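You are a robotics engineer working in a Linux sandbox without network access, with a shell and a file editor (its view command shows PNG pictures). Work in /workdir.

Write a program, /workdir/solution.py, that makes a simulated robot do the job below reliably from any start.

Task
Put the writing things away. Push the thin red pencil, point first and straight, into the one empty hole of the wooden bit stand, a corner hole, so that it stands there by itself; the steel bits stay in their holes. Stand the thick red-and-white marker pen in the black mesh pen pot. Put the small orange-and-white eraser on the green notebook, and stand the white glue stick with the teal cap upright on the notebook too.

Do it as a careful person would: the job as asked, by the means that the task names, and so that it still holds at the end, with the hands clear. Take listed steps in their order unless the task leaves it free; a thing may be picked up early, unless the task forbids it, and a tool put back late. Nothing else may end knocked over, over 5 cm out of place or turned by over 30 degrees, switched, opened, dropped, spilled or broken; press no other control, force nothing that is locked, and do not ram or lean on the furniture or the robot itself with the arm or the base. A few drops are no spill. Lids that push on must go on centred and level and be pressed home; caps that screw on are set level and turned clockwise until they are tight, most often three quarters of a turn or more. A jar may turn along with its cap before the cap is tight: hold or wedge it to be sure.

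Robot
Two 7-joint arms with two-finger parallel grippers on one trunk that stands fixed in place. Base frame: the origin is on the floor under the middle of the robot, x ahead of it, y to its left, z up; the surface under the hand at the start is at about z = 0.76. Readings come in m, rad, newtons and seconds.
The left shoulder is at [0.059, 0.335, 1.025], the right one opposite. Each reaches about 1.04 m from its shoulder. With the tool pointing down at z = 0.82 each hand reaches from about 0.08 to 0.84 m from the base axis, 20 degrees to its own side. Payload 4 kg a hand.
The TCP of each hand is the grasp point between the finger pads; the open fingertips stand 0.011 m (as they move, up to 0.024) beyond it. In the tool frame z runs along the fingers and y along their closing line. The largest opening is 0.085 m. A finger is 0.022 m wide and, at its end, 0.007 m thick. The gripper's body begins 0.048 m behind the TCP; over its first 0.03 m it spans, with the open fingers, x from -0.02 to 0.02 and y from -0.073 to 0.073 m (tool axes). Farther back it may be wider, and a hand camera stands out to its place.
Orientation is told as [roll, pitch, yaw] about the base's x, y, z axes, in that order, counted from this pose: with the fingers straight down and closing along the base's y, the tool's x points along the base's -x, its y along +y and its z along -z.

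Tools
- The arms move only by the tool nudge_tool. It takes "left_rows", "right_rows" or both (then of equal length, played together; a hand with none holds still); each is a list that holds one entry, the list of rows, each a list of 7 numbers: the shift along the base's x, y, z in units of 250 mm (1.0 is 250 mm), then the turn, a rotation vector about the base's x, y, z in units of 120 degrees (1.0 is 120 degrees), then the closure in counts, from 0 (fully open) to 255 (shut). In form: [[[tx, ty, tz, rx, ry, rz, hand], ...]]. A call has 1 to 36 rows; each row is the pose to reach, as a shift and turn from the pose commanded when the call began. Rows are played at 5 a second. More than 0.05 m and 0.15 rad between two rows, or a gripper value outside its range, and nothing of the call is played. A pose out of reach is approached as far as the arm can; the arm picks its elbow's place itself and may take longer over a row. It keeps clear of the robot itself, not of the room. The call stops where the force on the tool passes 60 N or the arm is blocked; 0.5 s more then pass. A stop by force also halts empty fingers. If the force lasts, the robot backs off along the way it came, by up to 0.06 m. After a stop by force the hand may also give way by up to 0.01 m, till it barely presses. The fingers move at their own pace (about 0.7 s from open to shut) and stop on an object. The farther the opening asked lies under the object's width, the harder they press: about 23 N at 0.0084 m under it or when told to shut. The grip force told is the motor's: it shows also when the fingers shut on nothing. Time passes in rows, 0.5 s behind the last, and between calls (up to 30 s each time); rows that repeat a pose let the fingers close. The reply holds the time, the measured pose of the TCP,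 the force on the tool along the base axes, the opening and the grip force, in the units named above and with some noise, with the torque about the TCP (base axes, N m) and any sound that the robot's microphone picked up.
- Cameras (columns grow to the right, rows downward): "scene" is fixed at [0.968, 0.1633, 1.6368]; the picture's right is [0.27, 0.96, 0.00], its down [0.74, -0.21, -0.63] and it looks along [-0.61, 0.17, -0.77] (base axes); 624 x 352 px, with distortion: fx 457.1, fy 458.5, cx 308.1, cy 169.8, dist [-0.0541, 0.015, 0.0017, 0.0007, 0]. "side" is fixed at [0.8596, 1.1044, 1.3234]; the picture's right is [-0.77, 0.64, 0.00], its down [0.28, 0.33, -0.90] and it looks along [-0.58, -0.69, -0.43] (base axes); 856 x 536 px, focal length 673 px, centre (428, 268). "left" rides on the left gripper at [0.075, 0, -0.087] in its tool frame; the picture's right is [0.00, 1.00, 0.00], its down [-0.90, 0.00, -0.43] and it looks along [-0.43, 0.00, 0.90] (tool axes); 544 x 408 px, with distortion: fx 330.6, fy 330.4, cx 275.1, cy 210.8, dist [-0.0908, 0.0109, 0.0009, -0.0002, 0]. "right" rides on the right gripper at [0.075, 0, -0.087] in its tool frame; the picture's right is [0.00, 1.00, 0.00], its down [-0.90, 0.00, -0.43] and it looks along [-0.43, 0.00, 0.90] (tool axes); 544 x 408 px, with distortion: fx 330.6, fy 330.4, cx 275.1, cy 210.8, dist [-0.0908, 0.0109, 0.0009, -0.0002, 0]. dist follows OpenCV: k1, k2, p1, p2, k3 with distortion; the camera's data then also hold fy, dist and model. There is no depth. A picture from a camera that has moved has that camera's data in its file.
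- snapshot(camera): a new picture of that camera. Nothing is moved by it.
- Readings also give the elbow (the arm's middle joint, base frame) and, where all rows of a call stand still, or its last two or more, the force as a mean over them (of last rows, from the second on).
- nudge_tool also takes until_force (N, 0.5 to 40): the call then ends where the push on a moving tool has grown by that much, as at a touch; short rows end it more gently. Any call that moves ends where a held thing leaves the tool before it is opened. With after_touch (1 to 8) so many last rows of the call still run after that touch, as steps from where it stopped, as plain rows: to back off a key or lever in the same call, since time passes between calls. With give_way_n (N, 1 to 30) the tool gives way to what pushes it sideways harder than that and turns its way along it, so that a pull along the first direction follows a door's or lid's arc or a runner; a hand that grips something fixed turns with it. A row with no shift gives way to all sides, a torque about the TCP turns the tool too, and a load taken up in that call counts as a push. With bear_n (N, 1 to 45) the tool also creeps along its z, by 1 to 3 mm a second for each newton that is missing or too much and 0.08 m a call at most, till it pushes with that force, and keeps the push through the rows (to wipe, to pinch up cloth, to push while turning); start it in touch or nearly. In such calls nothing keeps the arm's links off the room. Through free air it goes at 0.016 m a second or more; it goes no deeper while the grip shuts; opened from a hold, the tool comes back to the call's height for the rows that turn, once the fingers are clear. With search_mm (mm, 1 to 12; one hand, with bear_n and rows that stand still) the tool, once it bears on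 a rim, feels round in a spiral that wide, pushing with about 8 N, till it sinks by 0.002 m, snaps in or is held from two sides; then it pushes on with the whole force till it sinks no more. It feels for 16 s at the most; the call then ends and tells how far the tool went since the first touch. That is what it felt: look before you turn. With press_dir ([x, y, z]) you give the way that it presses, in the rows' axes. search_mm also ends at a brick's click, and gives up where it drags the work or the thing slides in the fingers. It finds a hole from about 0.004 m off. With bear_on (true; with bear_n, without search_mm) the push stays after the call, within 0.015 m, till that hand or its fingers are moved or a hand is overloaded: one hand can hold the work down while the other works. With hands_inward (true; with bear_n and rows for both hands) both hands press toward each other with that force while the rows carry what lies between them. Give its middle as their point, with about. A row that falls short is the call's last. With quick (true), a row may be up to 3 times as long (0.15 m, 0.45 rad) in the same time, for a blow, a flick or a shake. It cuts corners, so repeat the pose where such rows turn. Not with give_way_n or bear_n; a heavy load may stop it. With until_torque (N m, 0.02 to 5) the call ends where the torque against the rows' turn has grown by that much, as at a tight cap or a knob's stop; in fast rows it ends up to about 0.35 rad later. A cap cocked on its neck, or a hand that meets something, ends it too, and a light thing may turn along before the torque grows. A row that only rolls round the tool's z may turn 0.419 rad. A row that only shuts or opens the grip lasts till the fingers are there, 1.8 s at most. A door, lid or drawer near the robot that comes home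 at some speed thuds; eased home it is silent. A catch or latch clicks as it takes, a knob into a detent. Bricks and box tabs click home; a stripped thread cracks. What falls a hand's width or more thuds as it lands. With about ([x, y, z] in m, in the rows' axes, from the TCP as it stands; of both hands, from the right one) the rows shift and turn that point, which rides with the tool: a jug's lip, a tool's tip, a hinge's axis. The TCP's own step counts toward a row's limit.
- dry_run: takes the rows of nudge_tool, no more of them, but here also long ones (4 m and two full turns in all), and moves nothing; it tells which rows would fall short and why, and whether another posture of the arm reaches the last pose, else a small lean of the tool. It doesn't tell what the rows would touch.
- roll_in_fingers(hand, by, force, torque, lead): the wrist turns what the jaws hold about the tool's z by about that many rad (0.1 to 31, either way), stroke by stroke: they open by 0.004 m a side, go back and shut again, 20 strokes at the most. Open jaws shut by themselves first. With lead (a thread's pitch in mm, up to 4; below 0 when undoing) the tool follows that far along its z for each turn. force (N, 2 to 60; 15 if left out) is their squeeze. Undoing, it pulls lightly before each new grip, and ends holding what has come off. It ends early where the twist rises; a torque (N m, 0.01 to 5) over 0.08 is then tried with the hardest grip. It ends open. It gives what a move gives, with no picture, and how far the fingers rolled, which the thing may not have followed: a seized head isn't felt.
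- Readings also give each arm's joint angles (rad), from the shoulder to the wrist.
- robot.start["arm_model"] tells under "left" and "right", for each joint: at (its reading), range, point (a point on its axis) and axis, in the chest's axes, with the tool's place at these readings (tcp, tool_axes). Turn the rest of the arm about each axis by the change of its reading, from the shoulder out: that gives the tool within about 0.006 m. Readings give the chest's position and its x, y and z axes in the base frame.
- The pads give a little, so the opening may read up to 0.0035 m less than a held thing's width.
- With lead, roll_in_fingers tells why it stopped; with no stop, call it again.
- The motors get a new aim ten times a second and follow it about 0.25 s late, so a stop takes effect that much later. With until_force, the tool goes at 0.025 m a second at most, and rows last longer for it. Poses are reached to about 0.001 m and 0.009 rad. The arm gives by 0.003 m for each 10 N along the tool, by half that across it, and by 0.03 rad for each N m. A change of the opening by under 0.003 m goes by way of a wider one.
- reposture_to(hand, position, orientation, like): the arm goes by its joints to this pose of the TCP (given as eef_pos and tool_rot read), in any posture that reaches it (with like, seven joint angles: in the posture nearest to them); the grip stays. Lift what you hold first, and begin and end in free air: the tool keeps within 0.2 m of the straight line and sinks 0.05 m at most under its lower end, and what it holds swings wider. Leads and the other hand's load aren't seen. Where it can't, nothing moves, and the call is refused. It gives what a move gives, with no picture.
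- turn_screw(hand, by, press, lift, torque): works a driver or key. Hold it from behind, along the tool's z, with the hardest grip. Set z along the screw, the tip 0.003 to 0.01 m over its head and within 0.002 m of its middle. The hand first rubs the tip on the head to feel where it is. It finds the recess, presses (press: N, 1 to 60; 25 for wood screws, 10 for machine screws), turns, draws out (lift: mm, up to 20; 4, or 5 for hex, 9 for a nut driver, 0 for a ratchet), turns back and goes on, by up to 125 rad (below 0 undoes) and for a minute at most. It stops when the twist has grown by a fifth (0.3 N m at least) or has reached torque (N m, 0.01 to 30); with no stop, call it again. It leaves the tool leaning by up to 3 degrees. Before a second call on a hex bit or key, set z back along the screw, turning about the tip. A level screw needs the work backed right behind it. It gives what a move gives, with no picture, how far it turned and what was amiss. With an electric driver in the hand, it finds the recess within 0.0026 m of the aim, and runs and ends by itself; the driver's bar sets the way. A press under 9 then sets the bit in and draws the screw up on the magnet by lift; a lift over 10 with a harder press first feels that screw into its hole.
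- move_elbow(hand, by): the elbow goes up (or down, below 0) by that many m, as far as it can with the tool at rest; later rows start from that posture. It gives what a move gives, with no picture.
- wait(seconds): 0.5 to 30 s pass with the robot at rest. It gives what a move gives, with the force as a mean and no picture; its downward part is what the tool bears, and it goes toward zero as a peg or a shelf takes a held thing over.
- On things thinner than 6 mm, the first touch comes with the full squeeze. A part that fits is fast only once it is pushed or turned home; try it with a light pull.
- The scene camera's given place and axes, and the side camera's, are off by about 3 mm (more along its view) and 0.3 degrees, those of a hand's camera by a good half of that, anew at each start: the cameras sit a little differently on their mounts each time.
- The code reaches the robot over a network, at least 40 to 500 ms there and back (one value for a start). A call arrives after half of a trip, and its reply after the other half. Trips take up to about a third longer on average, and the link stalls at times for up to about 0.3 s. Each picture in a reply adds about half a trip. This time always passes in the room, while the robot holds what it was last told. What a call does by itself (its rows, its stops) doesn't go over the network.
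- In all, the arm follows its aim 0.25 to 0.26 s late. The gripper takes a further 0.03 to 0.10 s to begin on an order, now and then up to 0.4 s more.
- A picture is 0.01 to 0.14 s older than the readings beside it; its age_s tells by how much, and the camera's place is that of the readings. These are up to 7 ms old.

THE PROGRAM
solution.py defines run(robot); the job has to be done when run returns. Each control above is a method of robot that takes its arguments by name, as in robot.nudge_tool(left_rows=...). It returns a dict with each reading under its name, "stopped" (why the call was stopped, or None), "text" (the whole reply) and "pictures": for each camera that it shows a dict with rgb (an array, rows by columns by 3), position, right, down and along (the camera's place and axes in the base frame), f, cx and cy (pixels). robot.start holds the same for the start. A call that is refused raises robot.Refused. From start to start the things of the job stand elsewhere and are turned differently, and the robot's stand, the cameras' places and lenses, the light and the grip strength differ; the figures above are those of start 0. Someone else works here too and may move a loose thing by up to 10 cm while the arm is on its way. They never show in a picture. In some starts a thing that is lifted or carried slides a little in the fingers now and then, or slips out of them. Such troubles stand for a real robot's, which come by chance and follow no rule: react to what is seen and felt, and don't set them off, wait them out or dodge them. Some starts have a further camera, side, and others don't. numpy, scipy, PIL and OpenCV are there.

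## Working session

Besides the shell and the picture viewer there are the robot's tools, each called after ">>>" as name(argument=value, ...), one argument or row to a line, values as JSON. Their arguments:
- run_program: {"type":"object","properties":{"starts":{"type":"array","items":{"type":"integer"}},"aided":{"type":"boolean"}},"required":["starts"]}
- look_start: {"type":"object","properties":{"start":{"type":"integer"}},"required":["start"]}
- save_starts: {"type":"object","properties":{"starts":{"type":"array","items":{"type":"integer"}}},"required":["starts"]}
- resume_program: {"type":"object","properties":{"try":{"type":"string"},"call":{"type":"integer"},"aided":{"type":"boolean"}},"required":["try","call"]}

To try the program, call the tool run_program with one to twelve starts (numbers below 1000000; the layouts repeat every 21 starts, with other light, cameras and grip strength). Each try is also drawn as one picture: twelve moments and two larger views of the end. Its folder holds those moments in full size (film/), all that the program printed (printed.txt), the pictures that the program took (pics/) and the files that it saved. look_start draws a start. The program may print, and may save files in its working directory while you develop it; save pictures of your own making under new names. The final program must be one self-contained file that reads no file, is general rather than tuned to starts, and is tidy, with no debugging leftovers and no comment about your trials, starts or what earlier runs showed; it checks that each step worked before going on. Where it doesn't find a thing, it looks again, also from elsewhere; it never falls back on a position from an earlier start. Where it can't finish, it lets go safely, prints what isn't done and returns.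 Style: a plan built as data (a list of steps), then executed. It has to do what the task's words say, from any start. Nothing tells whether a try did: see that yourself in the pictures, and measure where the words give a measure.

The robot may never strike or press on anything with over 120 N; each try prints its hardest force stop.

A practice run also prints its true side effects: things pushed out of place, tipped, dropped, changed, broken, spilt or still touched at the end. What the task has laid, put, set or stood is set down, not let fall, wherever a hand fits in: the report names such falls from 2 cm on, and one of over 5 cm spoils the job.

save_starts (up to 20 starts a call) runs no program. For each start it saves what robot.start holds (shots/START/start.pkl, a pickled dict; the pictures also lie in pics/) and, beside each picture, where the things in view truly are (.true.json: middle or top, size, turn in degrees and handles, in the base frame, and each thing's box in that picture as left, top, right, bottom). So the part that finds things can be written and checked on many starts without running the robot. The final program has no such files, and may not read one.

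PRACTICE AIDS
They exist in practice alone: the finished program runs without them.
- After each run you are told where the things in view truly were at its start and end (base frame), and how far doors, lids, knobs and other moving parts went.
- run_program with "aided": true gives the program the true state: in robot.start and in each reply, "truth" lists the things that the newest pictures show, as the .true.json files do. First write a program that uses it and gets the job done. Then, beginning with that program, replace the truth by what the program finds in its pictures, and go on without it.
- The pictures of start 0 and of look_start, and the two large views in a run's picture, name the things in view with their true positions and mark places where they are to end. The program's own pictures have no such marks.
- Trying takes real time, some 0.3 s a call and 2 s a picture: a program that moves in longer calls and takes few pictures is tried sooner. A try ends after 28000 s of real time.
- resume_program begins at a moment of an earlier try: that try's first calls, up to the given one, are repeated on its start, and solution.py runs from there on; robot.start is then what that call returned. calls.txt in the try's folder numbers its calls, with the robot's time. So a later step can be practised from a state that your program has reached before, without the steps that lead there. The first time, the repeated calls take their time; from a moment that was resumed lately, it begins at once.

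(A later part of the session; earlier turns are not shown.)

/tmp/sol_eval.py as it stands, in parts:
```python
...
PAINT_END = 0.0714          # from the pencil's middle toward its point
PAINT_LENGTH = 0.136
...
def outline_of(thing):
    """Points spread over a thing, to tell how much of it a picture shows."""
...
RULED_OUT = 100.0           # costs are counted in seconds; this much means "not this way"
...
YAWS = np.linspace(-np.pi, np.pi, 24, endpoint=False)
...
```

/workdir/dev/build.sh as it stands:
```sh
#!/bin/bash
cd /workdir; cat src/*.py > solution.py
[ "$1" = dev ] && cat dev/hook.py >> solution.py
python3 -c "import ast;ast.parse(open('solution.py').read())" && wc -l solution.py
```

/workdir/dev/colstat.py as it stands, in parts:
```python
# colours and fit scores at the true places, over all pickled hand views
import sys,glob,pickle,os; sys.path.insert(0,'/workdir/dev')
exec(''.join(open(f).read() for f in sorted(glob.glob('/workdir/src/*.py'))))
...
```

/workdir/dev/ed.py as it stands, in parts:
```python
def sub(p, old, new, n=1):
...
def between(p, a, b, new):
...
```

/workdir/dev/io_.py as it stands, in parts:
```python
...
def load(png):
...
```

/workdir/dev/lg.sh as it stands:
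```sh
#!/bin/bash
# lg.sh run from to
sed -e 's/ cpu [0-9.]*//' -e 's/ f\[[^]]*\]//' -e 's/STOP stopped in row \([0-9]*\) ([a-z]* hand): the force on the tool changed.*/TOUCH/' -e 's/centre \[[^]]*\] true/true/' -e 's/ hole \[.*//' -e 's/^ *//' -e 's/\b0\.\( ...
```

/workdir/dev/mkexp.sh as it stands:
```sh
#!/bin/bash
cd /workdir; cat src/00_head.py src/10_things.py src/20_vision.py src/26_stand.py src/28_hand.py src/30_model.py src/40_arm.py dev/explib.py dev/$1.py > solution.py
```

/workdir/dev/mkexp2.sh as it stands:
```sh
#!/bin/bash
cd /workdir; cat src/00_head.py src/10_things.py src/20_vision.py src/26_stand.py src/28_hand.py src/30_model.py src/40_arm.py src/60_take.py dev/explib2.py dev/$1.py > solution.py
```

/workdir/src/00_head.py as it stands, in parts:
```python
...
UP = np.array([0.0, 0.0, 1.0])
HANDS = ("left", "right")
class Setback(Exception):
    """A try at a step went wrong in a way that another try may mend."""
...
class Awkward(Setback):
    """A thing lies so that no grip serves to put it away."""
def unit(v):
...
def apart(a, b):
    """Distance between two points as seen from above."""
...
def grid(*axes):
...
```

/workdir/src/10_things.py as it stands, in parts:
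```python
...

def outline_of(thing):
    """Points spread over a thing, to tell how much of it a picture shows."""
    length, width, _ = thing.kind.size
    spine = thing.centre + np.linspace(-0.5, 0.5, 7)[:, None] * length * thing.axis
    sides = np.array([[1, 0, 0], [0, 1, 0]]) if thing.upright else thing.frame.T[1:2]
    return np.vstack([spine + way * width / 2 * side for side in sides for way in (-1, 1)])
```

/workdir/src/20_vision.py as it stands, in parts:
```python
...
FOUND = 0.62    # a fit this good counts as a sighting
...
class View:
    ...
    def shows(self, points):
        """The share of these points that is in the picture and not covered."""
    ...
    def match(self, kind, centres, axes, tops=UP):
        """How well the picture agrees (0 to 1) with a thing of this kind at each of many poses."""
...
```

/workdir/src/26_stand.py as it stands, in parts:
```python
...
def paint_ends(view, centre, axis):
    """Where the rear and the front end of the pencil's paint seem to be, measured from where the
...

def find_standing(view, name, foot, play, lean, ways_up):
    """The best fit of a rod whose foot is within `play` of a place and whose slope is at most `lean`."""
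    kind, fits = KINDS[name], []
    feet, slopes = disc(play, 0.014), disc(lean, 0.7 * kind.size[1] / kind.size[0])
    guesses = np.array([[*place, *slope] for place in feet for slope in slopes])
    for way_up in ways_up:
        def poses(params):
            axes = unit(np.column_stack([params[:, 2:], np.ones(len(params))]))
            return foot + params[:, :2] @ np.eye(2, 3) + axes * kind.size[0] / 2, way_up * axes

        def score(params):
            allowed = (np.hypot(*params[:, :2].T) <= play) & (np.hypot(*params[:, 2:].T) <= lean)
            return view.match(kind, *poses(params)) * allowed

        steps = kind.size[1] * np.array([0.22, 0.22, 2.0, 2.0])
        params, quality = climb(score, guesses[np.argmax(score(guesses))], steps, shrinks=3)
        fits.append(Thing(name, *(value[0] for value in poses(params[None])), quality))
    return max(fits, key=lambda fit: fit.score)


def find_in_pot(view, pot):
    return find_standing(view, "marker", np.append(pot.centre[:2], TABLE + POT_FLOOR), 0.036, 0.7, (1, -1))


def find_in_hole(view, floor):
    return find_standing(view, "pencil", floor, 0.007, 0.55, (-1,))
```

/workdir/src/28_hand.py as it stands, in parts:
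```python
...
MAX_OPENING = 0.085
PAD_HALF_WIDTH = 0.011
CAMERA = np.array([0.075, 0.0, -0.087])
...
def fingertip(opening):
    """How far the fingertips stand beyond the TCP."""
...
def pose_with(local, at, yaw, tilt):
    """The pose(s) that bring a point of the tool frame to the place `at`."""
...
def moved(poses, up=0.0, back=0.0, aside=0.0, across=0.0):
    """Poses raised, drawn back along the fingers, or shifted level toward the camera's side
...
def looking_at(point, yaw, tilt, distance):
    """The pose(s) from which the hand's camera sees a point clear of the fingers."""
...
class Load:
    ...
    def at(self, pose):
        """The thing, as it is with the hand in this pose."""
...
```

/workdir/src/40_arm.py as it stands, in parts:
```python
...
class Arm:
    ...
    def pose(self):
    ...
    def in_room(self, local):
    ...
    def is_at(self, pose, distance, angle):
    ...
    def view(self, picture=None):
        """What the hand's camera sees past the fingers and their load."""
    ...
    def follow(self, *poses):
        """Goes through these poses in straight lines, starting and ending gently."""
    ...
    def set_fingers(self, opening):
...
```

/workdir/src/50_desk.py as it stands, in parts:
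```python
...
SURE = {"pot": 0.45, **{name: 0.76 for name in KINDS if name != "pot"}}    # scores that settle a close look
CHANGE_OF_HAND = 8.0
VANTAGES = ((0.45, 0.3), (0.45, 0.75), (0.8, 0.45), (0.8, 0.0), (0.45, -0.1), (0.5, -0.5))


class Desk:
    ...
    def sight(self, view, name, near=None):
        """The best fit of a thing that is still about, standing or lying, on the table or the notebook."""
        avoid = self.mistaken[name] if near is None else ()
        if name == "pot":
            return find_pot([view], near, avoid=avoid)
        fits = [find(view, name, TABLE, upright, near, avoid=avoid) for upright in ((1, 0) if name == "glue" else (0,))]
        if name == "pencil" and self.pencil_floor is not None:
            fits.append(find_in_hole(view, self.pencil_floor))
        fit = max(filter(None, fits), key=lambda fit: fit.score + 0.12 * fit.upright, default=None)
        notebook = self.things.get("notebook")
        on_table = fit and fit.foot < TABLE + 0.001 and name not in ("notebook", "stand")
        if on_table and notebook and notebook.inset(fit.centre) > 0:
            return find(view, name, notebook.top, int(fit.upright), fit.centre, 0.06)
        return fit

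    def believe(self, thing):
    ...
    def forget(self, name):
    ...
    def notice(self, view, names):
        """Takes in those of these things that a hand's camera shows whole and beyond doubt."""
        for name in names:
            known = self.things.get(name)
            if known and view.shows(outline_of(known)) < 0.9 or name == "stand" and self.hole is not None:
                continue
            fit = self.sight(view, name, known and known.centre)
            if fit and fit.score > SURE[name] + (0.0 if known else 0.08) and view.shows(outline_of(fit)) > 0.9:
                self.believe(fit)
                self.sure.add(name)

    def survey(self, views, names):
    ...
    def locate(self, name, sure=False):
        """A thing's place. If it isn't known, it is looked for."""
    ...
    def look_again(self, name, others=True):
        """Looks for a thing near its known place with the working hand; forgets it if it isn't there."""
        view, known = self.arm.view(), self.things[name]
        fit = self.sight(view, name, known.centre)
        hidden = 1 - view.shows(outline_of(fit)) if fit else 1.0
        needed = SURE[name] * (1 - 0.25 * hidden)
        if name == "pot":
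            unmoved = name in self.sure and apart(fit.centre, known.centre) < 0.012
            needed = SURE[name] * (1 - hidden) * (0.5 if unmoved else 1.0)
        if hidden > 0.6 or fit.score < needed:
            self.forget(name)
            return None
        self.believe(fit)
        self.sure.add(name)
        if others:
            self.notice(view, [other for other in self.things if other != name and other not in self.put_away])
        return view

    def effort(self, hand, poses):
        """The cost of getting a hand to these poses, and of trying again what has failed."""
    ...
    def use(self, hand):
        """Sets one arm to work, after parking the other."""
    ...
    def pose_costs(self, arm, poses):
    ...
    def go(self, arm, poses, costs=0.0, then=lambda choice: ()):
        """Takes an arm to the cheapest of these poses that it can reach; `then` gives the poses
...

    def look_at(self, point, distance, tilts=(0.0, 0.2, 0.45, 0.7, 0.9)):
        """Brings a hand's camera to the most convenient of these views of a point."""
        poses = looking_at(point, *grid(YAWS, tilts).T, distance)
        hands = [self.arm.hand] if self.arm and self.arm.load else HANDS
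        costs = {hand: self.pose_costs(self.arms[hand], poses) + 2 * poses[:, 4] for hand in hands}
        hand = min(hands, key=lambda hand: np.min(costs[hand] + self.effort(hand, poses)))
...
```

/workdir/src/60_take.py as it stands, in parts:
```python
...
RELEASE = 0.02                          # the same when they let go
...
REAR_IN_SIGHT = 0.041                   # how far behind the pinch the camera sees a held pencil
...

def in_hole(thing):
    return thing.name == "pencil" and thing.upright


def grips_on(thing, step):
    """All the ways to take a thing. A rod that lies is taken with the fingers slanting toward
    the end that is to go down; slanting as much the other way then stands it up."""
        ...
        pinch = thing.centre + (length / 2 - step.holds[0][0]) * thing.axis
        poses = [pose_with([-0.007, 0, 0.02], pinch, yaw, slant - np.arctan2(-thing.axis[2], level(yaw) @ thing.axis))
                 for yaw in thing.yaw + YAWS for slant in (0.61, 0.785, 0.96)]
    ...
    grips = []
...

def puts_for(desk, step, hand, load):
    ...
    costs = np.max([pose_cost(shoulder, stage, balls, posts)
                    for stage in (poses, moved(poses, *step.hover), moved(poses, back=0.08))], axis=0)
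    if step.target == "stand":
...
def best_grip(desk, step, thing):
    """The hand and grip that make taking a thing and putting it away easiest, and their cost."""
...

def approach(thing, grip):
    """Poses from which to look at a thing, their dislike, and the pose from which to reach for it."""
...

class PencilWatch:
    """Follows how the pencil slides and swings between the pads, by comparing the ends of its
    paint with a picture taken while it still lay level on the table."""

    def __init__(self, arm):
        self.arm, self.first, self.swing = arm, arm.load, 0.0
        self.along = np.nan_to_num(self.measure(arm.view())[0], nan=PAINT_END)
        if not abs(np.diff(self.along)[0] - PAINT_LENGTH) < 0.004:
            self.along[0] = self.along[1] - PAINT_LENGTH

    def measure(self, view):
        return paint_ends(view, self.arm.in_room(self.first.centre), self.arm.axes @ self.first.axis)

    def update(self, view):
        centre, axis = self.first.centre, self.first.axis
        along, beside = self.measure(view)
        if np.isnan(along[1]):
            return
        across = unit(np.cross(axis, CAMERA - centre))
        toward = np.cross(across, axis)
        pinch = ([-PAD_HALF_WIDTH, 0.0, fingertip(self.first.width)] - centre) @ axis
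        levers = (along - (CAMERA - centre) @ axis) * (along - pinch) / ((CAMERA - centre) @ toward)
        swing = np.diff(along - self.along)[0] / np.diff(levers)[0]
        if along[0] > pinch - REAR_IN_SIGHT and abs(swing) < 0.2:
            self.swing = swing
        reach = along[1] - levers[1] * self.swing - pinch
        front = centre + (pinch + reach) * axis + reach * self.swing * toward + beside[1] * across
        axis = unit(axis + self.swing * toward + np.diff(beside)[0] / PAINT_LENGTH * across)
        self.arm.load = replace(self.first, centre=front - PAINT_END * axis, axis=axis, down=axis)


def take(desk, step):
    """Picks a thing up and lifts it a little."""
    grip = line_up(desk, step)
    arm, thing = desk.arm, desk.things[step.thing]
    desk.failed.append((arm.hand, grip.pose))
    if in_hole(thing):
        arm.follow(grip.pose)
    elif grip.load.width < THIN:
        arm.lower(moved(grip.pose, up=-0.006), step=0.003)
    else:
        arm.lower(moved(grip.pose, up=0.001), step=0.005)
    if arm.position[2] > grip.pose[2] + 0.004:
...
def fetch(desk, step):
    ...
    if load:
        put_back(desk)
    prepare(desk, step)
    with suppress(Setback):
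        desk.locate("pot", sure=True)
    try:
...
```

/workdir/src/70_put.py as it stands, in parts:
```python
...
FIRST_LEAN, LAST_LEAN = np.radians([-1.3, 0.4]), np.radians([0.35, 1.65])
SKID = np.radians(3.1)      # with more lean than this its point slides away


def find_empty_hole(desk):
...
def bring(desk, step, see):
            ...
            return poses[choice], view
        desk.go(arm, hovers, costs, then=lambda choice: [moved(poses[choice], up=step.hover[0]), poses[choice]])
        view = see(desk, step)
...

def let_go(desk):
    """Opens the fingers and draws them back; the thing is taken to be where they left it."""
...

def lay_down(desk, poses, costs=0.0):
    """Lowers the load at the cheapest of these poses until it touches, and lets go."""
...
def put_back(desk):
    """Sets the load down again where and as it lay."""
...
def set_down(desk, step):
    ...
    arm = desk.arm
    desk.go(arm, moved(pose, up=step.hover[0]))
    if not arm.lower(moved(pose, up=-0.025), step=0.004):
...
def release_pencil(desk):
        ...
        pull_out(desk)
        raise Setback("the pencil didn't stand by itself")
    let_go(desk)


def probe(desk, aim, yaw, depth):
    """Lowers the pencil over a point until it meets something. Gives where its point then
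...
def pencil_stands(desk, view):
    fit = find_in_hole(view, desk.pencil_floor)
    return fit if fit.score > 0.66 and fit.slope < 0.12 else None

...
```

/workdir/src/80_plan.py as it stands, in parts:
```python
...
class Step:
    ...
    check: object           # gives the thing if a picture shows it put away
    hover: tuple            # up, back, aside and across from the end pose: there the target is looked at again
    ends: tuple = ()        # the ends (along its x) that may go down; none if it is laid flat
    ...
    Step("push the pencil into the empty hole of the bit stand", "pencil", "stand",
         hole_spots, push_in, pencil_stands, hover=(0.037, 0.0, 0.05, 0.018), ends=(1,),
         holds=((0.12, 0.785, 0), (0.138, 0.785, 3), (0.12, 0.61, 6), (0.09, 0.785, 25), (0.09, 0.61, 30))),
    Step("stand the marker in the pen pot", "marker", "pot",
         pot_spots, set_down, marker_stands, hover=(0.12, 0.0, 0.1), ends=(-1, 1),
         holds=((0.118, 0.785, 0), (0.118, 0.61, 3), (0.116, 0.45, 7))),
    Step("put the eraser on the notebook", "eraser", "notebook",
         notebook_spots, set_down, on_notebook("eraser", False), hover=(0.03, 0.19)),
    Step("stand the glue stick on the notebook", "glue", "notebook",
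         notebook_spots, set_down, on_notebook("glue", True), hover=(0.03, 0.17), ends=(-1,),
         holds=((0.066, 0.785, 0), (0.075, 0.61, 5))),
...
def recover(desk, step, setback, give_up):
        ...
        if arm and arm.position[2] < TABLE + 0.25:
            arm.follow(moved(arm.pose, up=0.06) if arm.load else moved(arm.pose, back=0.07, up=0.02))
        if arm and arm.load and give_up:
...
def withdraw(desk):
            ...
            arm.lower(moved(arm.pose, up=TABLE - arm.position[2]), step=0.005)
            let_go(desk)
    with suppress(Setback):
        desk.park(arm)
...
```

View /workdir/view/m1.png

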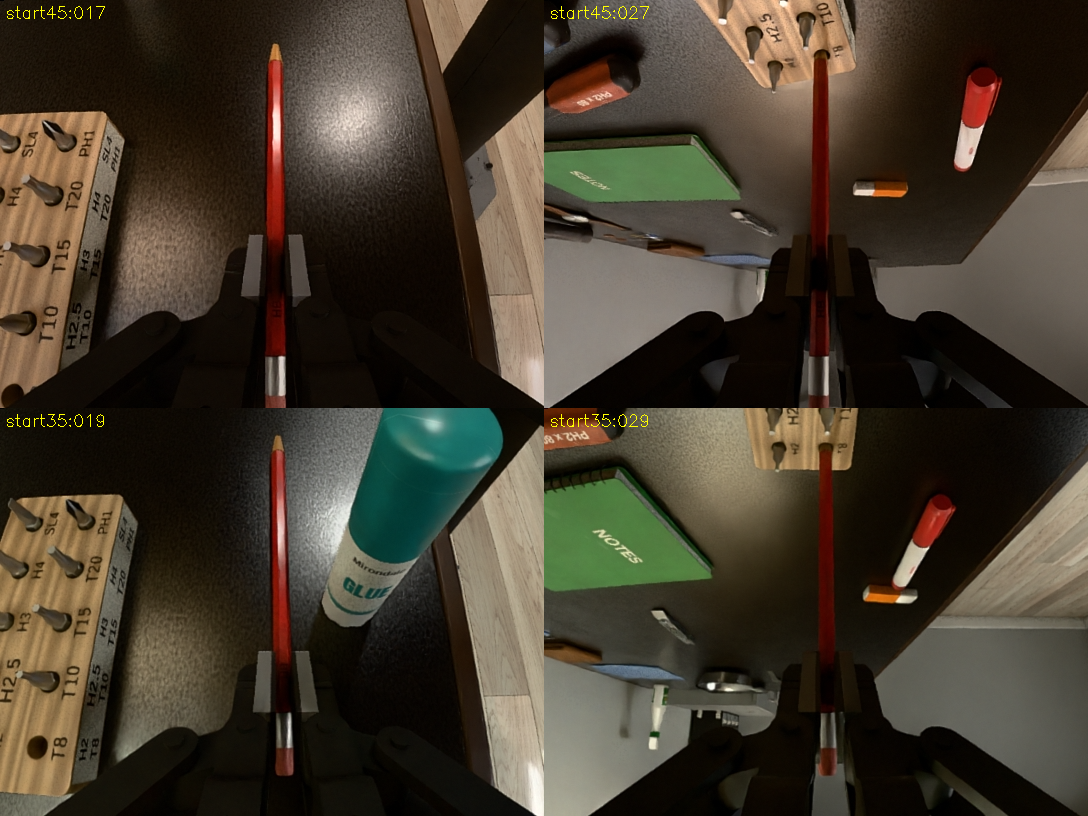

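```bash
cd /workdir && X='see (notebook|eraser|glue|marker|stand)|centre_hole|emptiness|find_in_hole'; n=$(dev/lg.sh 035_start35 1 3000 "$X" | grep -n "TRUTH pot" | head -1 | cut -d: -f1); dev/lg.sh 035_start35 $((n-14)) $((n+3)) "$X"; echo; n=$(dev/lg.sh 035_start35 1 3000 "$X" | grep -n "fell short" | head -1 | cut -d: -f1); dev/lg.sh 035_start35 $((n-4)) $((n+1)) "$X"; grep -c STOP runs/035_start35/log.txt; grep STOP runs/035_start35/log.txt | grep -v " uf " | cut -c1-200
```

```text
#65 t75.8 nudge l n11 p[.4887 .1478 1.1804] y-140 t-58 w0.0341 q[.2 1.6 1.0 1.5 1.3]
#66 t80.3 repos l n0 p[.4603 .3299 1.1800] y-0 t0 w0.0341 q[-.0 1.2 .0 1.7 .0]
best_route to [.63 .06 1.04 .71 -.38] cost 232.7
best_route to [.63 .06 1.04 .71 -.38] cost 232.7
>>>   the left arm finds no way there
best_grip left [.56 .00 .88 -2.43 -1.37] w0.0076 cost 7.2
best_route to [.45 -.09 .91 -2.43 -1.37] cost 8.5
#68 t86.4 nudge l n24 p[.4508 -.0957 .9226] y-139 t-76 w0.0341 q[-.1 1.0 1.1 1.8 .8]
>>>   the left arm fell short of its goal
#69 t89.3 nudge l n5 p[.3969 -.1384 .9514] y-139 t-78 w0.0341 q[.4 .8 .8 1.8 1.1]
>>>   and the left arm fell short of its goal
best_grip left [.56 .00 .89 -2.43 -1.02] w0.0076 cost 6.2
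best_route to [.46 -.08 .97 -2.43 -1.02] cost 2.6
#71 t91.3 nudge l n6 p[.4614 -.0812 .9690] y-140 t-58 w0.0341 q[.3 1.1 .7 1.5 1.1]
TRUTH pot [.335 -.171 .809] -> [.305 -.194 .809] yaw -73.0->-80.0 tilt 0 z [.76, .858]
see pencil .76 [.586 .025] up err [-16 -8 3]
best_grip left [.56 .00 .89 -2.43 -1.02] w0.0076 cost 6.2
best_route to [.52 -.04 .93 -2.43 -1.02] cost 1.6

>>>   the left arm finds no way there
best_grip left [.56 .00 .88 -2.43 -1.37] w0.0076 cost 7.2
best_route to [.45 -.09 .91 -2.43 -1.37] cost 8.5
#68 t86.4 nudge l n24 p[.4508 -.0957 .9226] y-139 t-76 w0.0341 q[-.1 1.0 1.1 1.8 .8]
>>>   the left arm fell short of its goal
#69 t89.3 nudge l n5 p[.3969 -.1384 .9514] y-139 t-78 w0.0341 q[.4 .8 .8 1.8 1.1]
8
#306 t356.4 nudge l n18 p[0.5671 0.1032 0.9441] y38 t-23 w0.0 f[-0.1 -0.5 -0.1] q[0.1 1.0 -0.3 1.6 -0.8] STOP stopped in row 16 (left hand): the held thing left the tool; the commanded pose is now the
```

```bash
cd /workdir && cat > /tmp/e3.py <<'E'
import sys; sys.path.insert(0,'/workdir/dev')
from ed import *
# watch
between('src/60_take.py','class PencilWatch:','def take(desk','''class PencilWatch:
    """Follows how the pencil slides and swings between the pads, by comparing the ends of its
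    paint with a picture taken while it still lay level on the table."""

    def __init__(self, arm):
        self.arm, self.first, self.swing = arm, arm.load, 0.0
        rear, self.front = self.measure(arm.view())[0]
        self.ends = np.array([rear if abs(self.front - rear - PAINT_LENGTH) < 0.009 else np.nan, self.front])

    def measure(self, view):
        return paint_ends(view, self.arm.in_room(self.first.centre), self.arm.axes @ self.first.axis)

    def update(self, view):
        """A swing changes the paint's seeming length. With the rear end out of sight, a small
        move of the front end is taken for a swing and a large one for a slide."""
        centre, axis = self.first.centre, self.first.axis
        ends, beside = self.measure(view)
        rear, front = ends
        if np.isnan(front):
            return
        across = unit(np.cross(axis, CAMERA - centre))
        toward = np.cross(across, axis)
        pinch = ([-PAD_HALF_WIDTH, 0.0, fingertip(self.first.width)] - centre) @ axis
        levers = (ends - (CAMERA - centre) @ axis) * (ends - pinch) / ((CAMERA - centre) @ toward)
        swing = np.diff(ends - self.ends)[0] / np.diff(levers)[0]
        if rear > pinch - REAR_IN_SIGHT and abs(swing) < 0.2:
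            self.swing = swing
        elif abs(front - self.front) < 0.0045:
            self.swing += (front - self.front) / levers[1]
        self.front = front
        reach = front - levers[1] * self.swing - pinch
        paint_end = centre + (pinch + reach) * axis + reach * self.swing * toward + beside[1] * across
        axis = unit(axis + self.swing * toward + np.diff(beside)[0] / PAINT_LENGTH * across)
        self.arm.load = replace(self.first, centre=paint_end - PAINT_END * axis, axis=axis, down=axis)


''')
# line_up
between('src/60_take.py','def approach(','class PencilWatch','''def gauge_lean(desk):
    """Fits the pencil in the hole to two pictures from different sides."""
    views, yaws = [], YAWS
    for _ in range(2):
        desk.look_at(desk.pencil_floor + 0.08 * UP, 0.3, (-0.75, -0.55, 0.9), yaws)
        views.append(desk.arm.view())
        yaws = desk.arm.pose[3] + np.array([-1.5, -1.2, -0.9, 0.9, 1.2, 1.5])
    fit = find_in_hole(views, desk.pencil_floor)
    if fit.score < FOUND:
        desk.forget("pencil")
        raise Setback("the pencil isn't in the hole")
    desk.believe(fit)
    desk.sure.add("pencil")
    return fit


def line_up(desk, step):
    """Brings open fingers right before a thing, following it if it is moved, and gives the grip."""
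    settled = False
    for _ in range(10):
        thing = desk.locate(step.thing)
        if in_hole(thing) and thing.name not in desk.sure:
            thing = gauge_lean(desk)
        grip, cost = best_grip(desk, step, thing)
        if cost > RULED_OUT and step.thing in desk.sure:
            raise Awkward(f"no grip on the {step.thing} serves")
        arm = desk.use(grip.hand)
        arm.opening = grip.opening
        ready = moved(grip.pose, back=0.07) if in_hole(thing) else moved(grip.pose, up=thing.top + 0.037 - grip.pose[2])
        if settled and arm.is_at(ready, 0.008, 0.1):
            return grip
        try:
            if settled or in_hole(thing):
                desk.go(arm, ready, then=lambda choice: [grip.pose])
            else:
                views = looking_at(thing.centre, grip.pose[3], LOOKING_TILTS, 0.25 + thing.height / 2)
                desk.go(arm, views, desk.pose_costs(arm, views) + 2 * np.abs(LOOKING_TILTS - grip.pose[4]),
                        then=lambda choice: [ready, grip.pose] if cost < RULED_OUT else [])
        except Stalled:
            desk.failed.append((arm.hand, grip.pose))
            raise
        if in_hole(thing):
            return grip
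        seen = desk.look_again(step.thing, others=not settled)
        settled = bool(seen) and apart(thing.centre, desk.things[step.thing].centre) < (0.015 if settled else 0.05)
    raise Setback(f"the {step.thing} doesn't stay where it was seen")


''')
sub('src/60_take.py','pose_with([-0.007, 0, 0.02], pinch','pose_with([-0.003, 0, 0.013], pinch')
sub('src/50_desk.py','CHANGE_OF_HAND = 8.0\n','CHANGE_OF_HAND = 8.0\nLOOKING_TILTS = np.array([-0.2, 0.0, 0.2, 0.45, 0.7, 0.9])\n')
between('src/50_desk.py','    def look_at(',None,'''    def look_at(self, point, distance, tilts=LOOKING_TILTS, yaws=YAWS):
        """Brings a hand's camera to the most convenient of these views of a point, looking past its load."""
        poses, hands = looking_at(point, *grid(yaws, tilts).T, distance), HANDS
        if self.arm and self.arm.load:
            poses, hands = moved(poses, across=0.3 * distance), [self.arm.hand]
        costs = {hand: self.pose_costs(self.arms[hand], poses) + 2 * np.abs(poses[:, 4] - 0.1) for hand in hands}
        hand = min(hands, key=lambda hand: np.min(costs[hand] + self.effort(hand, poses)))
        self.go(self.use(hand), poses, costs[hand])
''')
between('src/50_desk.py','        view, known = self.arm.view()','        self.believe(fit)\n        self.sure.add(name)\n        if others','''        view, known = self.arm.view(), self.things[name]
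        fit = self.sight(view, name, known.centre)
        hidden = 1 - view.shows(outline_of(fit)) if fit else 1.0
        needed = SURE[name] * (1 - (1.0 if name == "pot" else 0.25) * hidden) if hidden < 0.6 else np.inf
        if fit and hidden < 0.8 and apart(fit.centre, known.centre) < 0.012:
            needed = min(needed, (0.25 if name in self.sure else 0.33) if name == "pot" else FOUND + 0.03)
        if not fit or fit.score < needed:
            self.failed.append((self.arm.hand, self.arm.pose))
            self.forget(name)
            return None
''')
sub('src/50_desk.py','find_in_hole(view, self.pencil_floor)','find_in_hole([view], self.pencil_floor)')
sub('src/50_desk.py','''            if fit and fit.score > SURE[name] + (0.0 if known else 0.08) and view''','''            if fit and fit.score > SURE[name] + (0.0 if known else 0.08) and view''')
sub('src/26_stand.py','def find_standing(view, name','def find_standing(views, name')
sub('src/26_stand.py','return view.match(kind, *poses(params)) * allowed','return allowed * np.prod([view.match(kind, *poses(params)) for view in views], 0) ** (1 / len(views))')
sub('src/26_stand.py','find_standing(view, "marker"','find_standing([view], "marker"')
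sub('src/26_stand.py','''def find_in_hole(view, floor):
    return find_standing(view,''','''def find_in_hole(views, floor):
    return find_standing(views,''')
sub('src/70_put.py','find_in_hole(view, desk.pencil_floor)','find_in_hole([view], desk.pencil_floor)')
sub('src/70_put.py','fit.slope < 0.12','fit.slope < TOPPLED')
sub('src/70_put.py','its point slides away\n','its point slides away\nTOPPLED = 0.14              # the slope beyond which it no longer counts as straight\n')
between('src/70_put.py','def let_go(desk):','def lay_down','''def let_go(desk, back=0.08):
    """Opens the fingers and draws them away; the thing is taken to be where they left it."""
    arm = desk.arm
    load, arm.load = arm.load, None
    desk.believe(load.at(arm.pose))
    arm.set_fingers(min(load.width + RELEASE, MAX_OPENING))
    with suppress(Stalled):
        arm.follow(moved(arm.pose, back=0.6 * back), moved(arm.pose, back=back, up=0.03))


''')
sub('src/70_put.py','''step=0.003)
    let_go(desk)
''','''step=0.003)
    let_go(desk, back=0.0)
''')
sub('src/70_put.py','''    put_back(desk)


def set_down''','''    desk.pencil_floor = None
    put_back(desk)


def set_down''')
sub('src/70_put.py','''        raise Setback("the pencil didn't stand by itself")
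    let_go(desk)
''','''        raise Setback("the pencil didn't stand by itself")
    let_go(desk)
    if gauge_lean(desk).slope > TOPPLED:
        raise Setback("the pencil toppled in the hole")
''')
sub('src/70_put.py','moved(poses[choice], up=step.hover[0])','moved(poses[choice], up=step.over)')
sub('src/70_put.py','moved(pose, up=step.hover[0])','moved(pose, up=step.over)')
sub('src/80_plan.py','    hover: tuple ','    over: float             # the height from which the thing is lowered\n    hover: tuple ')
sub('src/80_plan.py','hover=(0.037,','over=0.037, hover=(0.037,')
sub('src/80_plan.py','hover=(0.12, 0.0, 0.1)','over=0.12, hover=(0.0, 0.19, 0.0, 0.07)')
sub('src/80_plan.py','hover=(0.03, 0.19)','over=0.03, hover=(0.03, 0.19)')
sub('src/80_plan.py','hover=(0.03, 0.17)','over=0.03, hover=(0.03, 0.17)')
sub('src/60_take.py','for stage in (poses, moved(poses, *step.hover), moved(poses, back=0.08))]','for stage in (poses, moved(poses, up=step.over), moved(poses, *step.hover), moved(poses, back=0.08))]')
sub('src/80_plan.py','arm.follow(moved(arm.pose, up=0.06) if arm.load else moved(arm.pose, back=0.07, up=0.02))','arm.follow(moved(arm.pose, up=0.07))')
sub('src/80_plan.py','''            let_go(desk)
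''','''            let_go(desk, back=0.0)
''')
E
python3 /tmp/e3.py && dev/build.sh dev && python3 dev/offline.py grip $(seq 0 20) | cut -c1-150
```

```text
1814 solution.py
     0 0.7s unsure  | l t45 8 | r t45 9 | l t0 4 | l t0 4
     1 1.0s unsure eraser,notebook | l t45 9 | l t35 8 | l t17 8 | l t0 4
     2 2.0s unsure stand,pot | l t45 8 | l t45 5 | l t17 7 | l t20 5
     3 1.8s unsure glue,stand | l t45 11 | l t45 6 | l t49 8 | r t40 6
     4 1.5s unsure eraser,notebook | l t45 8 | l t45 5 | l t34 10 | r t40 8
     5 1.7s unsure glue,eraser,notebook,stand | l t45 7 | l t45 9 | l t17 5 | l t0 4
     6 2.1s unsure stand,pot | l t45 9 | l t45 5 | l t17 5 | l t0 3
     7 1.5s unsure marker,glue,stand | l t45 8 | l t45 4 | l t49 6 | l t20 6
     8 1.1s unsure notebook | l t45 8 | l t45 5 | l t34 8 | l t40 5
     9 2.0s unsure notebook,stand,pot | l t45 8 | l t45 4 | l t17 7 | l t20 5
    10 1.1s unsure eraser | l t45 5 | l t45 5 | l t17 8 | r t20 5
    11 0.9s unsure notebook | l t45 7 | l t45 7 | l t17 6 | l t20 5
    12 1.2s unsure eraser,notebook | l t45 8 | l t45 7 | l t17 5 | l t20 5
    13 1.7s unsure notebook,pot | l t45 9 | l t45 5 | l t49 6 | l t20 4
    14 0.9s unsure  | l t45 12 | r t26 14 | l t34 6 | l t40 5
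    15 1.3s unsure pencil | l t45 12 | l t35 11 | l t34 6 | l t40 5
    16 1.0s unsure notebook | l t45 8 | l t45 5 | l t34 6 | l t40 6
    17 1.1s unsure glue,eraser | l t45 8 | r t45 9 | l t0 5 | l t20 5
    18 1.7s unsure glue,pot | l t45 4 | r t45 6 | l t17 5 | r t20 5
    19 1.3s unsure notebook | l t45 9 | l t45 13 | l t34 6 | l t20 6
    20 1.1s unsure  | l t45 9 | l t45 6 | r t34 6 | r t20 5
```

```bash
cd /workdir && python3 - <<'E'
import sys; sys.path.insert(0,'/workdir/dev')
from ed import *
sub('src/50_desk.py','''            if known and view.shows(outline_of(known)) < 0.9 or name == "stand" and self.hole is not None:
''','''            settled = name == "stand" and self.hole is not None
            if settled or known and (in_hole(known) or view.shows(outline_of(known)) < 0.9):
''')
sub('src/60_take.py','''def in_hole(thing):
    return thing.name == "pencil" and thing.upright


''','')
sub('src/10_things.py','''

def outline_of(thing):''','''
def in_hole(thing):
    return thing.name == "pencil" and thing.upright


def outline_of(thing):''')
E
dev/build.sh dev
```

```text
1814 solution.py
```

>>> run_program(
  starts=[7,35,36,43,45,47],
  aided=true,
)

```text
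start 7: the program ran to its end; ended at 336 s after 230 calls; force stops 0; side effects: none; picture: runs/036_start7/film.png
truly, at the start (base frame, m): pencil middle [0.544, 0.092, 0.764], turned -135.0 degrees; stand hole for the size eight star bit top [0.661, 0.086, 0.77], turned -135.0 degrees; marker pen middle [0.686, 0.233, 0.769], turned -135.0 degrees; pen pot middle [0.38, -0.02, 0.809], turned -106.0 degrees; eraser middle [0.928, 0.424, 0.766], turned 153.0 degrees; notebook middle [0.9, 0.192, 0.766], turned -37.0 degrees; glue stick middle [0.417, -0.112, 0.808], turned -82.0 degrees; small cross bit middle [0.593, 0.018, 0.783], turned -45.0 degrees; narrow flat bit middle [0.612, -0.001, 0.783], turned -45.0 degrees
truly, at the end (base frame, m): pencil middle [0.655, 0.087, 0.856], turned -29.0 degrees; stand hole for the size eight star bit top [0.658, 0.086, 0.77], turned -134.0 degrees; marker pen middle [0.378, -0.018, 0.831], turned -117.0 degrees; pen pot middle [0.38, -0.02, 0.809], turned -106.0 degrees; eraser middle [0.941, 0.226, 0.779], turned 142.0 degrees; notebook middle [0.9, 0.192, 0.766], turned -37.0 degrees; glue stick middle [0.893, 0.173, 0.821], turned -164.0 degrees; right lamp switch middle [0.606, -0.911, 1.124], turned to 9.0 degrees (shut -9.0, open 9.0); ring light switch middle [0.646, -0.872, 1.124], turned to 9.0 degrees (shut -9.0, open 9.0)
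truly, parts that move: right lamp switch turns from -9 (shut) to 9 (open) degrees: 9 at the start, 9 to 9 on the way, 9 at the end; ring light switch turns from -9 (shut) to 9 (open) degrees: 9 at the start, 9 to 9 on the way, 9 at the end
  the glue slipped out of the fingers
  the glue slipped out of the fingers
  the glue slipped out of the fingers
  the glue slipped out of the fingers

start 35: the program ran to its end; ended at 521 s after 462 calls; force stops 0; side effects: none; picture: runs/036_start35/film.png
truly, at the start (base frame, m): pencil middle [0.509, 0.057, 0.764], turned -135.0 degrees; stand hole for the size eight star bit top [0.626, 0.05, 0.77], turned -135.0 degrees; marker pen middle [0.651, 0.198, 0.769], turned -135.0 degrees; pen pot middle [0.335, -0.171, 0.809], turned -73.0 degrees; eraser middle [0.727, 0.27, 0.766], turned 126.0 degrees; notebook middle [0.868, -0.03, 0.766], turned 54.0 degrees; glue stick middle [0.495, 0.089, 0.808], turned 123.0 degrees; small cross bit middle [0.558, -0.018, 0.783], turned -45.0 degrees; narrow flat bit middle [0.576, -0.036, 0.783], turned -45.0 degrees; left slotted screw middle [0.579, -0.243, 0.777], turned -129.0 degrees; right slotted screw middle [0.564, -0.261, 0.777], turned -129.0 degrees; screw test block middle [0.587, -0.233, 0.77], turned -129.0 degrees; size twenty star bit middle [0.575, -0.001, 0.783], turned -45.0 degrees; four millimetre hex bit middle [0.593, -0.019, 0.783], turned -45.0 degrees; size fifteen star bit middle [0.592, 0.016, 0.783], turned -45.0 degrees; three millimetre hex bit middle [0.61, -0.002, 0.783], turned -45.0 degrees
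truly, at the end (base frame, m): pencil middle [0.619, 0.052, 0.856], turned -24.0 degrees; stand hole for the size eight star bit top [0.622, 0.051, 0.77], turned -133.0 degrees; marker pen middle [0.353, -0.175, 0.831], turned -27.0 degrees; pen pot middle [0.336, -0.172, 0.809], turned -73.0 degrees; eraser middle [0.727, 0.27, 0.766], turned 126.0 degrees; notebook middle [0.868, -0.03, 0.766], turned 54.0 degrees; glue stick middle [0.495, 0.089, 0.808], turned 123.0 degrees; right lamp switch middle [0.571, -0.947, 1.124], turned to 9.0 degrees (shut -9.0, open 9.0); ring light switch middle [0.61, -0.907, 1.124], turned to 9.0 degrees (shut -9.0, open 9.0); left lamp switch middle [0.65, -0.868, 1.124], turned to 9.0 degrees (shut -9.0, open 9.0)
truly, parts that move: right lamp switch turns from -9 (shut) to 9 (open) degrees: 9 at the start, 9 to 9 on the way, 9 at the end; ring light switch turns from -9 (shut) to 9 (open) degrees: 9 at the start, 9 to 9 on the way, 9 at the end; left lamp switch turns from -9 (shut) to 9 (open) degrees: 9 at the start, 9 to 9 on the way, 9 at the end
  the marker slipped out of the fingers
  the marker doesn't stay where it was seen
  the marker doesn't stay where it was seen
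ABORT

start 36: the program ran to its end; ended at 252 s after 162 calls; force stops 0; side effects: none; picture: runs/036_start36/film.png
truly, at the start (base frame, m): pencil middle [0.544, -0.049, 0.764], turned -135.0 degrees; stand hole for the size eight star bit top [0.661, -0.056, 0.77], turned -135.0 degrees; marker pen middle [0.686, 0.092, 0.769], turned -135.0 degrees; pen pot middle [0.537, -0.262, 0.809], turned -13.0 degrees; eraser middle [0.776, 0.228, 0.766], turned -57.0 degrees; notebook middle [0.875, 0.006, 0.766], turned 49.0 degrees; glue stick middle [0.531, -0.012, 0.808], turned -165.0 degrees; small cross bit middle [0.593, -0.124, 0.783], turned -45.0 degrees; narrow flat bit middle [0.612, -0.142, 0.783], turned -45.0 degrees; size twenty star bit middle [0.61, -0.107, 0.783], turned -45.0 degrees; four millimetre hex bit middle [0.629, -0.125, 0.783], turned -45.0 degrees; left slotted screw middle [0.615, -0.349, 0.777], turned -129.0 degrees; right cross screw middle [0.63, -0.33, 0.777], turned -129.0 degrees; size fifteen star bit middle [0.627, -0.09, 0.783], turned -45.0 degrees; left cross screw middle [0.645, -0.311, 0.777], turned -129.0 degrees; screw test block middle [0.622, -0.339, 0.77], turned -129.0 degrees
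truly, at the end (base frame, m): pencil middle [0.656, -0.053, 0.856], turned -39.0 degrees; stand hole for the size eight star bit top [0.658, -0.054, 0.77], turned -133.0 degrees; marker pen middle [0.533, -0.258, 0.831], turned -35.0 degrees; pen pot middle [0.537, -0.262, 0.809], turned -13.0 degrees; eraser middle [0.841, 0.042, 0.779], turned -58.0 degrees; notebook middle [0.875, 0.006, 0.766], turned 49.0 degrees; glue stick middle [0.894, -0.007, 0.821], turned -115.0 degrees
  the pencil didn't stand by itself

start 43: the program ran to its end; ended at 184 s after 100 calls; force stops 0; side effects: none; picture: runs/036_start43/film.png
truly, at the start (base frame, m): pencil middle [0.37, 0.45, 0.764], turned -90.0 degrees; stand hole for the size eight star bit top [0.457, 0.528, 0.77], turned -90.0 degrees; marker pen middle [0.37, 0.65, 0.769], turned -90.0 degrees; pen pot middle [0.453, 0.314, 0.809], turned -82.0 degrees; eraser middle [0.473, 0.959, 0.766], turned 131.0 degrees; notebook middle [0.625, 0.685, 0.766], turned -54.0 degrees; glue stick middle [0.337, 0.176, 0.808], turned 101.0 degrees; size fifteen star bit middle [0.457, 0.48, 0.783], turned 0.0 degrees; size ten star bit middle [0.457, 0.504, 0.783], turned 0.0 degrees; size twenty star bit middle [0.457, 0.456, 0.783], turned 0.0 degrees; three millimetre hex bit middle [0.483, 0.48, 0.783], turned 0.0 degrees; two and a half millimetre hex bit middle [0.483, 0.504, 0.783], turned 0.0 degrees; four millimetre hex bit middle [0.483, 0.456, 0.783], turned 0.0 degrees; small cross bit middle [0.457, 0.432, 0.783], turned 0.0 degrees; two millimetre hex bit middle [0.483, 0.528, 0.783], turned 0.0 degrees; narrow flat bit middle [0.483, 0.432, 0.783], turned 0.0 degrees
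truly, at the end (base frame, m): pencil middle [0.454, 0.53, 0.856], turned -15.0 degrees; stand hole for the size eight star bit top [0.457, 0.528, 0.77], turned -90.0 degrees; marker pen middle [0.451, 0.313, 0.831], turned 86.0 degrees; pen pot middle [0.453, 0.314, 0.809], turned -82.0 degrees; eraser middle [0.663, 0.711, 0.779], turned 83.0 degrees; notebook middle [0.625, 0.685, 0.766], turned -54.0 degrees; glue stick middle [0.585, 0.654, 0.821], turned 137.0 degrees; two millimetre hex bit middle [0.483, 0.528, 0.783], turned 0.0 degrees

start 45: the program ran to its end; ended at 265 s after 153 calls; force stops 0; side effects: none; picture: runs/036_start45/film.png
truly, at the start (base frame, m): pencil middle [0.58, -0.014, 0.764], turned -135.0 degrees; stand hole for the size eight star bit top [0.697, -0.021, 0.77], turned -135.0 degrees; marker pen middle [0.721, 0.127, 0.769], turned -135.0 degrees; pen pot middle [0.354, -0.182, 0.809], turned 43.0 degrees; eraser middle [0.873, 0.152, 0.766], turned -66.0 degrees; notebook middle [0.964, -0.115, 0.766], turned -150.0 degrees; glue stick middle [0.535, -0.183, 0.808], turned -143.0 degrees; small cross bit middle [0.629, -0.088, 0.783], turned -45.0 degrees; screw test block middle [0.658, -0.304, 0.77], turned -129.0 degrees; narrow flat bit middle [0.647, -0.107, 0.783], turned -45.0 degrees
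truly, at the end (base frame, m): pencil middle [0.699, -0.029, 0.856], turned 101.0 degrees; stand hole for the size eight star bit top [0.699, -0.025, 0.77], turned -137.0 degrees; marker pen middle [0.36, -0.173, 0.831], turned -116.0 degrees; pen pot middle [0.354, -0.182, 0.809], turned 43.0 degrees; eraser middle [0.961, -0.176, 0.779], turned -102.0 degrees; notebook middle [0.964, -0.115, 0.766], turned -150.0 degrees; glue stick middle [0.928, -0.12, 0.821], turned -83.0 degrees
  the pencil didn't stand by itself

start 47: the program ran to its end; ended at 186 s after 136 calls; force stops 0; side effects: none; picture: runs/036_start47/film.png
truly, at the start (base frame, m): pencil middle [0.37, 0.4, 0.764], turned -90.0 degrees; stand hole for the size eight star bit top [0.457, 0.478, 0.77], turned -90.0 degrees; marker pen middle [0.37, 0.6, 0.769], turned -90.0 degrees; pen pot middle [0.458, 0.158, 0.809], turned 9.0 degrees; eraser middle [0.438, 0.936, 0.766], turned -69.0 degrees; notebook middle [0.543, 0.717, 0.766], turned -9.0 degrees; glue stick middle [0.3, 0.142, 0.808], turned 18.0 degrees; two millimetre hex bit middle [0.483, 0.478, 0.783], turned 0.0 degrees; size ten star bit middle [0.457, 0.454, 0.783], turned 0.0 degrees; two and a half millimetre hex bit middle [0.483, 0.454, 0.783], turned 0.0 degrees; size fifteen star bit middle [0.457, 0.43, 0.783], turned 0.0 degrees; three millimetre hex bit middle [0.483, 0.43, 0.783], turned 0.0 degrees; size twenty star bit middle [0.457, 0.406, 0.783], turned 0.0 degrees; bit stand middle [0.47, 0.43, 0.769], turned -90.0 degrees; four millimetre hex bit middle [0.483, 0.406, 0.783], turned 0.0 degrees; small cross bit middle [0.457, 0.382, 0.783], turned 0.0 degrees
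truly, at the end (base frame, m): pencil middle [0.461, 0.48, 0.856], turned -158.0 degrees; stand hole for the size eight star bit top [0.458, 0.478, 0.77], turned -90.0 degrees; marker pen middle [0.456, 0.157, 0.831], turned -85.0 degrees; pen pot middle [0.458, 0.158, 0.809], turned 9.0 degrees; eraser middle [0.559, 0.785, 0.779], turned -119.0 degrees; notebook middle [0.543, 0.717, 0.766], turned -9.0 degrees; glue stick middle [0.544, 0.715, 0.821], turned 43.0 degrees
truly, parts that move: calliper slide slides from 0 (shut) to 100 (open) mm: -0 at the start, -0 to -0 on the way, -0 at the end
  the left arm finds no way there
  the left arm finds no way there
```

```bash
cd /workdir && show(){ n=$(dev/lg.sh $1 1 3000 "$5" | grep -n "$2" | head -1 | cut -d: -f1); dev/lg.sh $1 $((n-$3)) $((n+$4)) "$5"; echo; }; X='see (notebook|eraser|glue|stand)|centre_hole|emptiness'; show 036_start35 "marker slipped" 8 7 "$X"; show 036_start47 "no way" 14 12 "$X"; python3 dev/rel.py 036
```

```text
#64 t79.8 nudge l n4 p[.6112 .1540 .8282] y44 t35 w0.0204 q[.9 1.6 -.2 .6 -1.2]
best_route to [.48 -.06 1.00 1.05 -.96] cost 3.2
#66 t83.6 nudge l n15 p[.4857 -.0564 .9991] y60 t-55 w0.02 q[.4 1.3 -1.1 1.6 -1.0]
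TRUTH marker [.651 .198 .769] -> [.474 -.076 .940] yaw -135.0->53.0 tilt 92 z [.872, 1.008]
see pot .78 [.334 -.176] up err [-1 -5 0]
best_route to [.34 -.16 1.01 1.05 -.96] cost 1.2
#69 t86.0 nudge l n7 p[.3429 -.1596 1.0085] y60 t-55 w0.02 q[.3 1.6 -1.2 1.3 -1.0]
#70 t88.8 nudge l n36 uf p[.3444 -.1599 .9716] y60 t-55 w0.0001 q[.3 1.6 -1.2 1.3 -.9] STOP stopped in row 12 (left hand): the hel
>>>   the marker slipped out of the fingers
#71 t90.0 nudge l n1 p[.3442 -.1599 .9714] y60 t-55 w0.0298 q[.3 1.6 -1.2 1.3 -.9]
#72 t91.5 nudge l n5 p[.3445 -.1594 1.0418] y60 t-55 w0.0298 q[.3 1.6 -1.2 1.4 -1.1]
TRUTH marker [.474 -.076 .940] -> [.352 -.175 .831] yaw 53.0->-26.0 tilt 78 z [.762, .899]
best_route to [.38 -.10 1.08 1.05 -.20] cost 1.3
#77 t94.7 nudge l n9 p[.3802 -.0961 1.0753] y60 t-11 w0.0298 q[.6 1.1 -.5 1.5 -1.7]
see marker .78 [.333 -.284] err [-19 -109 -62] 101.6
best_grip right [.32 -.34 .79 1.32 .79] w0.018 cost 8.1

best_grip left [.30 .14 .83 -1.31 .00] w0.025 cost 3.8
best_route to [.30 .14 .89 -1.31 .00] cost 1.0
#91 t131.0 nudge l n7 p[.2963 .1410 .8917] y-75 t0 w0.0509 q[-2.1 2.2 -.4 .8 1.2]
best_grip left [.30 .14 .83 -1.31 .00] w0.025 cost 3.8
#93 t134.9 nudge l n13 uf p[.2987 .1401 .8356] y-75 t0 w0.0509 q[-2.3 2.2 -.6 .7 1.4]
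#94 t136.2 nudge l n1 p[.2987 .1401 .8358] y-75 t0 w0.0244 q[-2.3 2.2 -.6 .7 1.4]
#95 t137.7 nudge l n4 p[.2986 .1392 .8752] y-75 t0 w0.0244 q[-2.2 2.2 -.5 .8 1.2]
best_route to [.54 .71 1.05 .55 .00] cost 4.6
#96 dry 'left hand would fall short: row 22, 23, 24, 25, 26, 27, 28, 29, 30, 31, 32, 33, 34, 35, 36 (row 22: joint 1 at its end (1
best_route to [.54 .71 1.05 -.23 .00] cost 4.6
#97 dry 'left hand would fall short: row 23, 24, 25, 26, 27, 28, 29, 30, 31, 32, 33, 34, 35, 36 (row 23: joint 1 at its end (1 is 
best_route to [.54 .71 1.05 -1.02 .00] cost 4.5
#98 dry 'left hand would fall short: row 23, 24, 25, 26, 27, 28, 29, 30, 31, 32, 33, 34, 35, 36 (row 23: joint 1 at its end (1 is 
#99 t141.6 nudge l n11 p[.3778 .2353 1.1799] y-75 t0 w0.0244 q[-1.9 1.4 -.2 1.7 1.3]
#100 reposture_to REFUSED it found no way there; nothing moved
best_route to [.54 .71 1.05 -1.80 .00] cost 3.4
#100 dry 'left hand would fall short: row 19, 20, 21, 22, 23, 24, 25, 26, 27, 28, 29, 30, 31, 32, 33, 34, 35, 36 (row 19: joint 1 
best_route to [.54 .71 1.05 1.34 .00] cost 5.0
#101 dry 'left hand would fall short: row 21, 22, 23, 24, 25, 26, 27, 28, 29, 30, 31, 32, 33, 34, 35, 36 (row 21: joint 1 at its e
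>>>   the left arm finds no way there
best_route to [.54 .69 1.05 -2.59 .00] cost 6.7
#102 dry 'left hand would fall short: row 18, 19, 20, 21, 22, 23, 24, 25, 26, 27, 28, 29, 30, 31, 32, 33, 34, 35, 36 (row 18: join
best_route to [.54 .71 1.05 2.12 .00] cost 6.2
#103 dry 'left hand would fall short: row 22, 23, 24, 25, 26, 27, 28, 29, 30, 31, 32, 33, 34, 35, 36 (row 22: joint 1 at its end (
best_route to [.54 .71 1.05 2.91 .00] cost 7.4
#104 dry 'left hand would fall short: row 23, 24, 25, 26, 27, 28, 29, 30, 31, 32, 33, 34, 35, 36 (row 23: joint 1 at its end (1 is
#105 t145.2 nudge l n5 p[.4209 .2832 1.1796] y-75 t0 w0.0244 q[-1.9 1.3 -.3 1.8 1.5]

036_start35 #28 y-133 z0.919 | w6.3R L(-0.5,-0.1) c(-1,-1) d-178 f0 | w6.3R L(-0.6,-0.1) c(-1,-1) d-178 f0 | w6.3R L(-0.2,-1.1) c(1,-2) d-92 f2 | w6.8R L(-0.1,-1.3) c(1,-2) d-80 f3 | w6.8R L(0.0,-1.6) c(1,-3) d-77 f3 | w14.8 L(1.0,-1.7) c(1,-3) d-70 f0
036_start36 #26 y-150 z0.916 | w7.8R L(0.2,-0.2) c(0,0) d-26 f1 | w7.8R L(0.2,-0.2) c(0,0) d-25 f1 | w7.8 L(1.0,-0.7) c(3,-2) d-40 f2 | w7.8 L(1.3,-1.1) c(3,-3) d-43 f4 | w15.9 L(1.3,-4.0) c(5,-6) d-55 f-0
036_start36 #61 y-150 z0.915 | w7.5R L(0.0,-0.1) c(0,0) d-37 f1 | w7.5 L(0.2,-0.1) c(0,0) d-35 f1 | w7.5 L(0.5,-1.4) c(1,-2) d-69 f2 | w14.6 L(0.4,-1.4) c(1,-2) d-69 f-0
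036_start43 #25 y91 z0.900 | w7.4 L(0.2,0.3) c(-1,0) d116 f0 | w7.4 L(0.0,0.3) c(-1,0) d116 f0 | w7.4 L(0.5,1.8) c(2,3) d75 f3 | w15.0 L(0.5,1.8) c(2,3) d74 f-1
036_start45 #26 y-152 z0.897 | w6.7 L(0.1,1.1) c(-0,1) d90 f1 | w6.7 L(0.1,1.1) c(-0,1) d90 f1 | w6.7 L(-0.3,0.8) c(0,2) d119 f4 | w6.7 L(-0.1,1.3) c(1,3) d103 f3 | w6.7 L(-0.0,1.9) c(1,3) d98 f4 | w16.1 L(0.2,4.2) c(0,7) d97 f-1
036_start45 #69 y-152 z0.898 | w6.5 L(0.2,0.5) c(0,1) d58 f1 | w6.5 L(0.1,0.5) c(0,1) d57 f1 | w6.9 L(-0.4,1.0) c(1,3) d81 f3 | w6.9 L(-0.1,1.4) c(1,3) d79 f4 | w14.7 L(0.7,2.0) c(2,4) d73 f-0
036_start47 #25 y91 z0.899 | w7.6 L(-0.1,-1.0) c(-1,-2) d-113 f0 | w7.6 L(-0.3,-1.0) c(-1,-2) d-113 f0 | w7.6 L(1.2,-2.0) c(2,-3) d-71 f4 | w16.0 L(1.0,-1.8) c(2,-3) d-69 f0
036_start7 #53 y-136 z0.898 | w6.7 L(-0.1,-0.3) c(-1,1) d-130 f1 | w6.7 L(-0.2,-0.2) c(-1,1) d-132 f1 | w6.4 L(-1.0,-0.7) c(0,-1) d-145 f2 | w6.8 L(0.7,-1.5) c(1,-3) d-76 f3 | w14.8 L(0.6,-1.6) c(1,-3) d-73 f0
```

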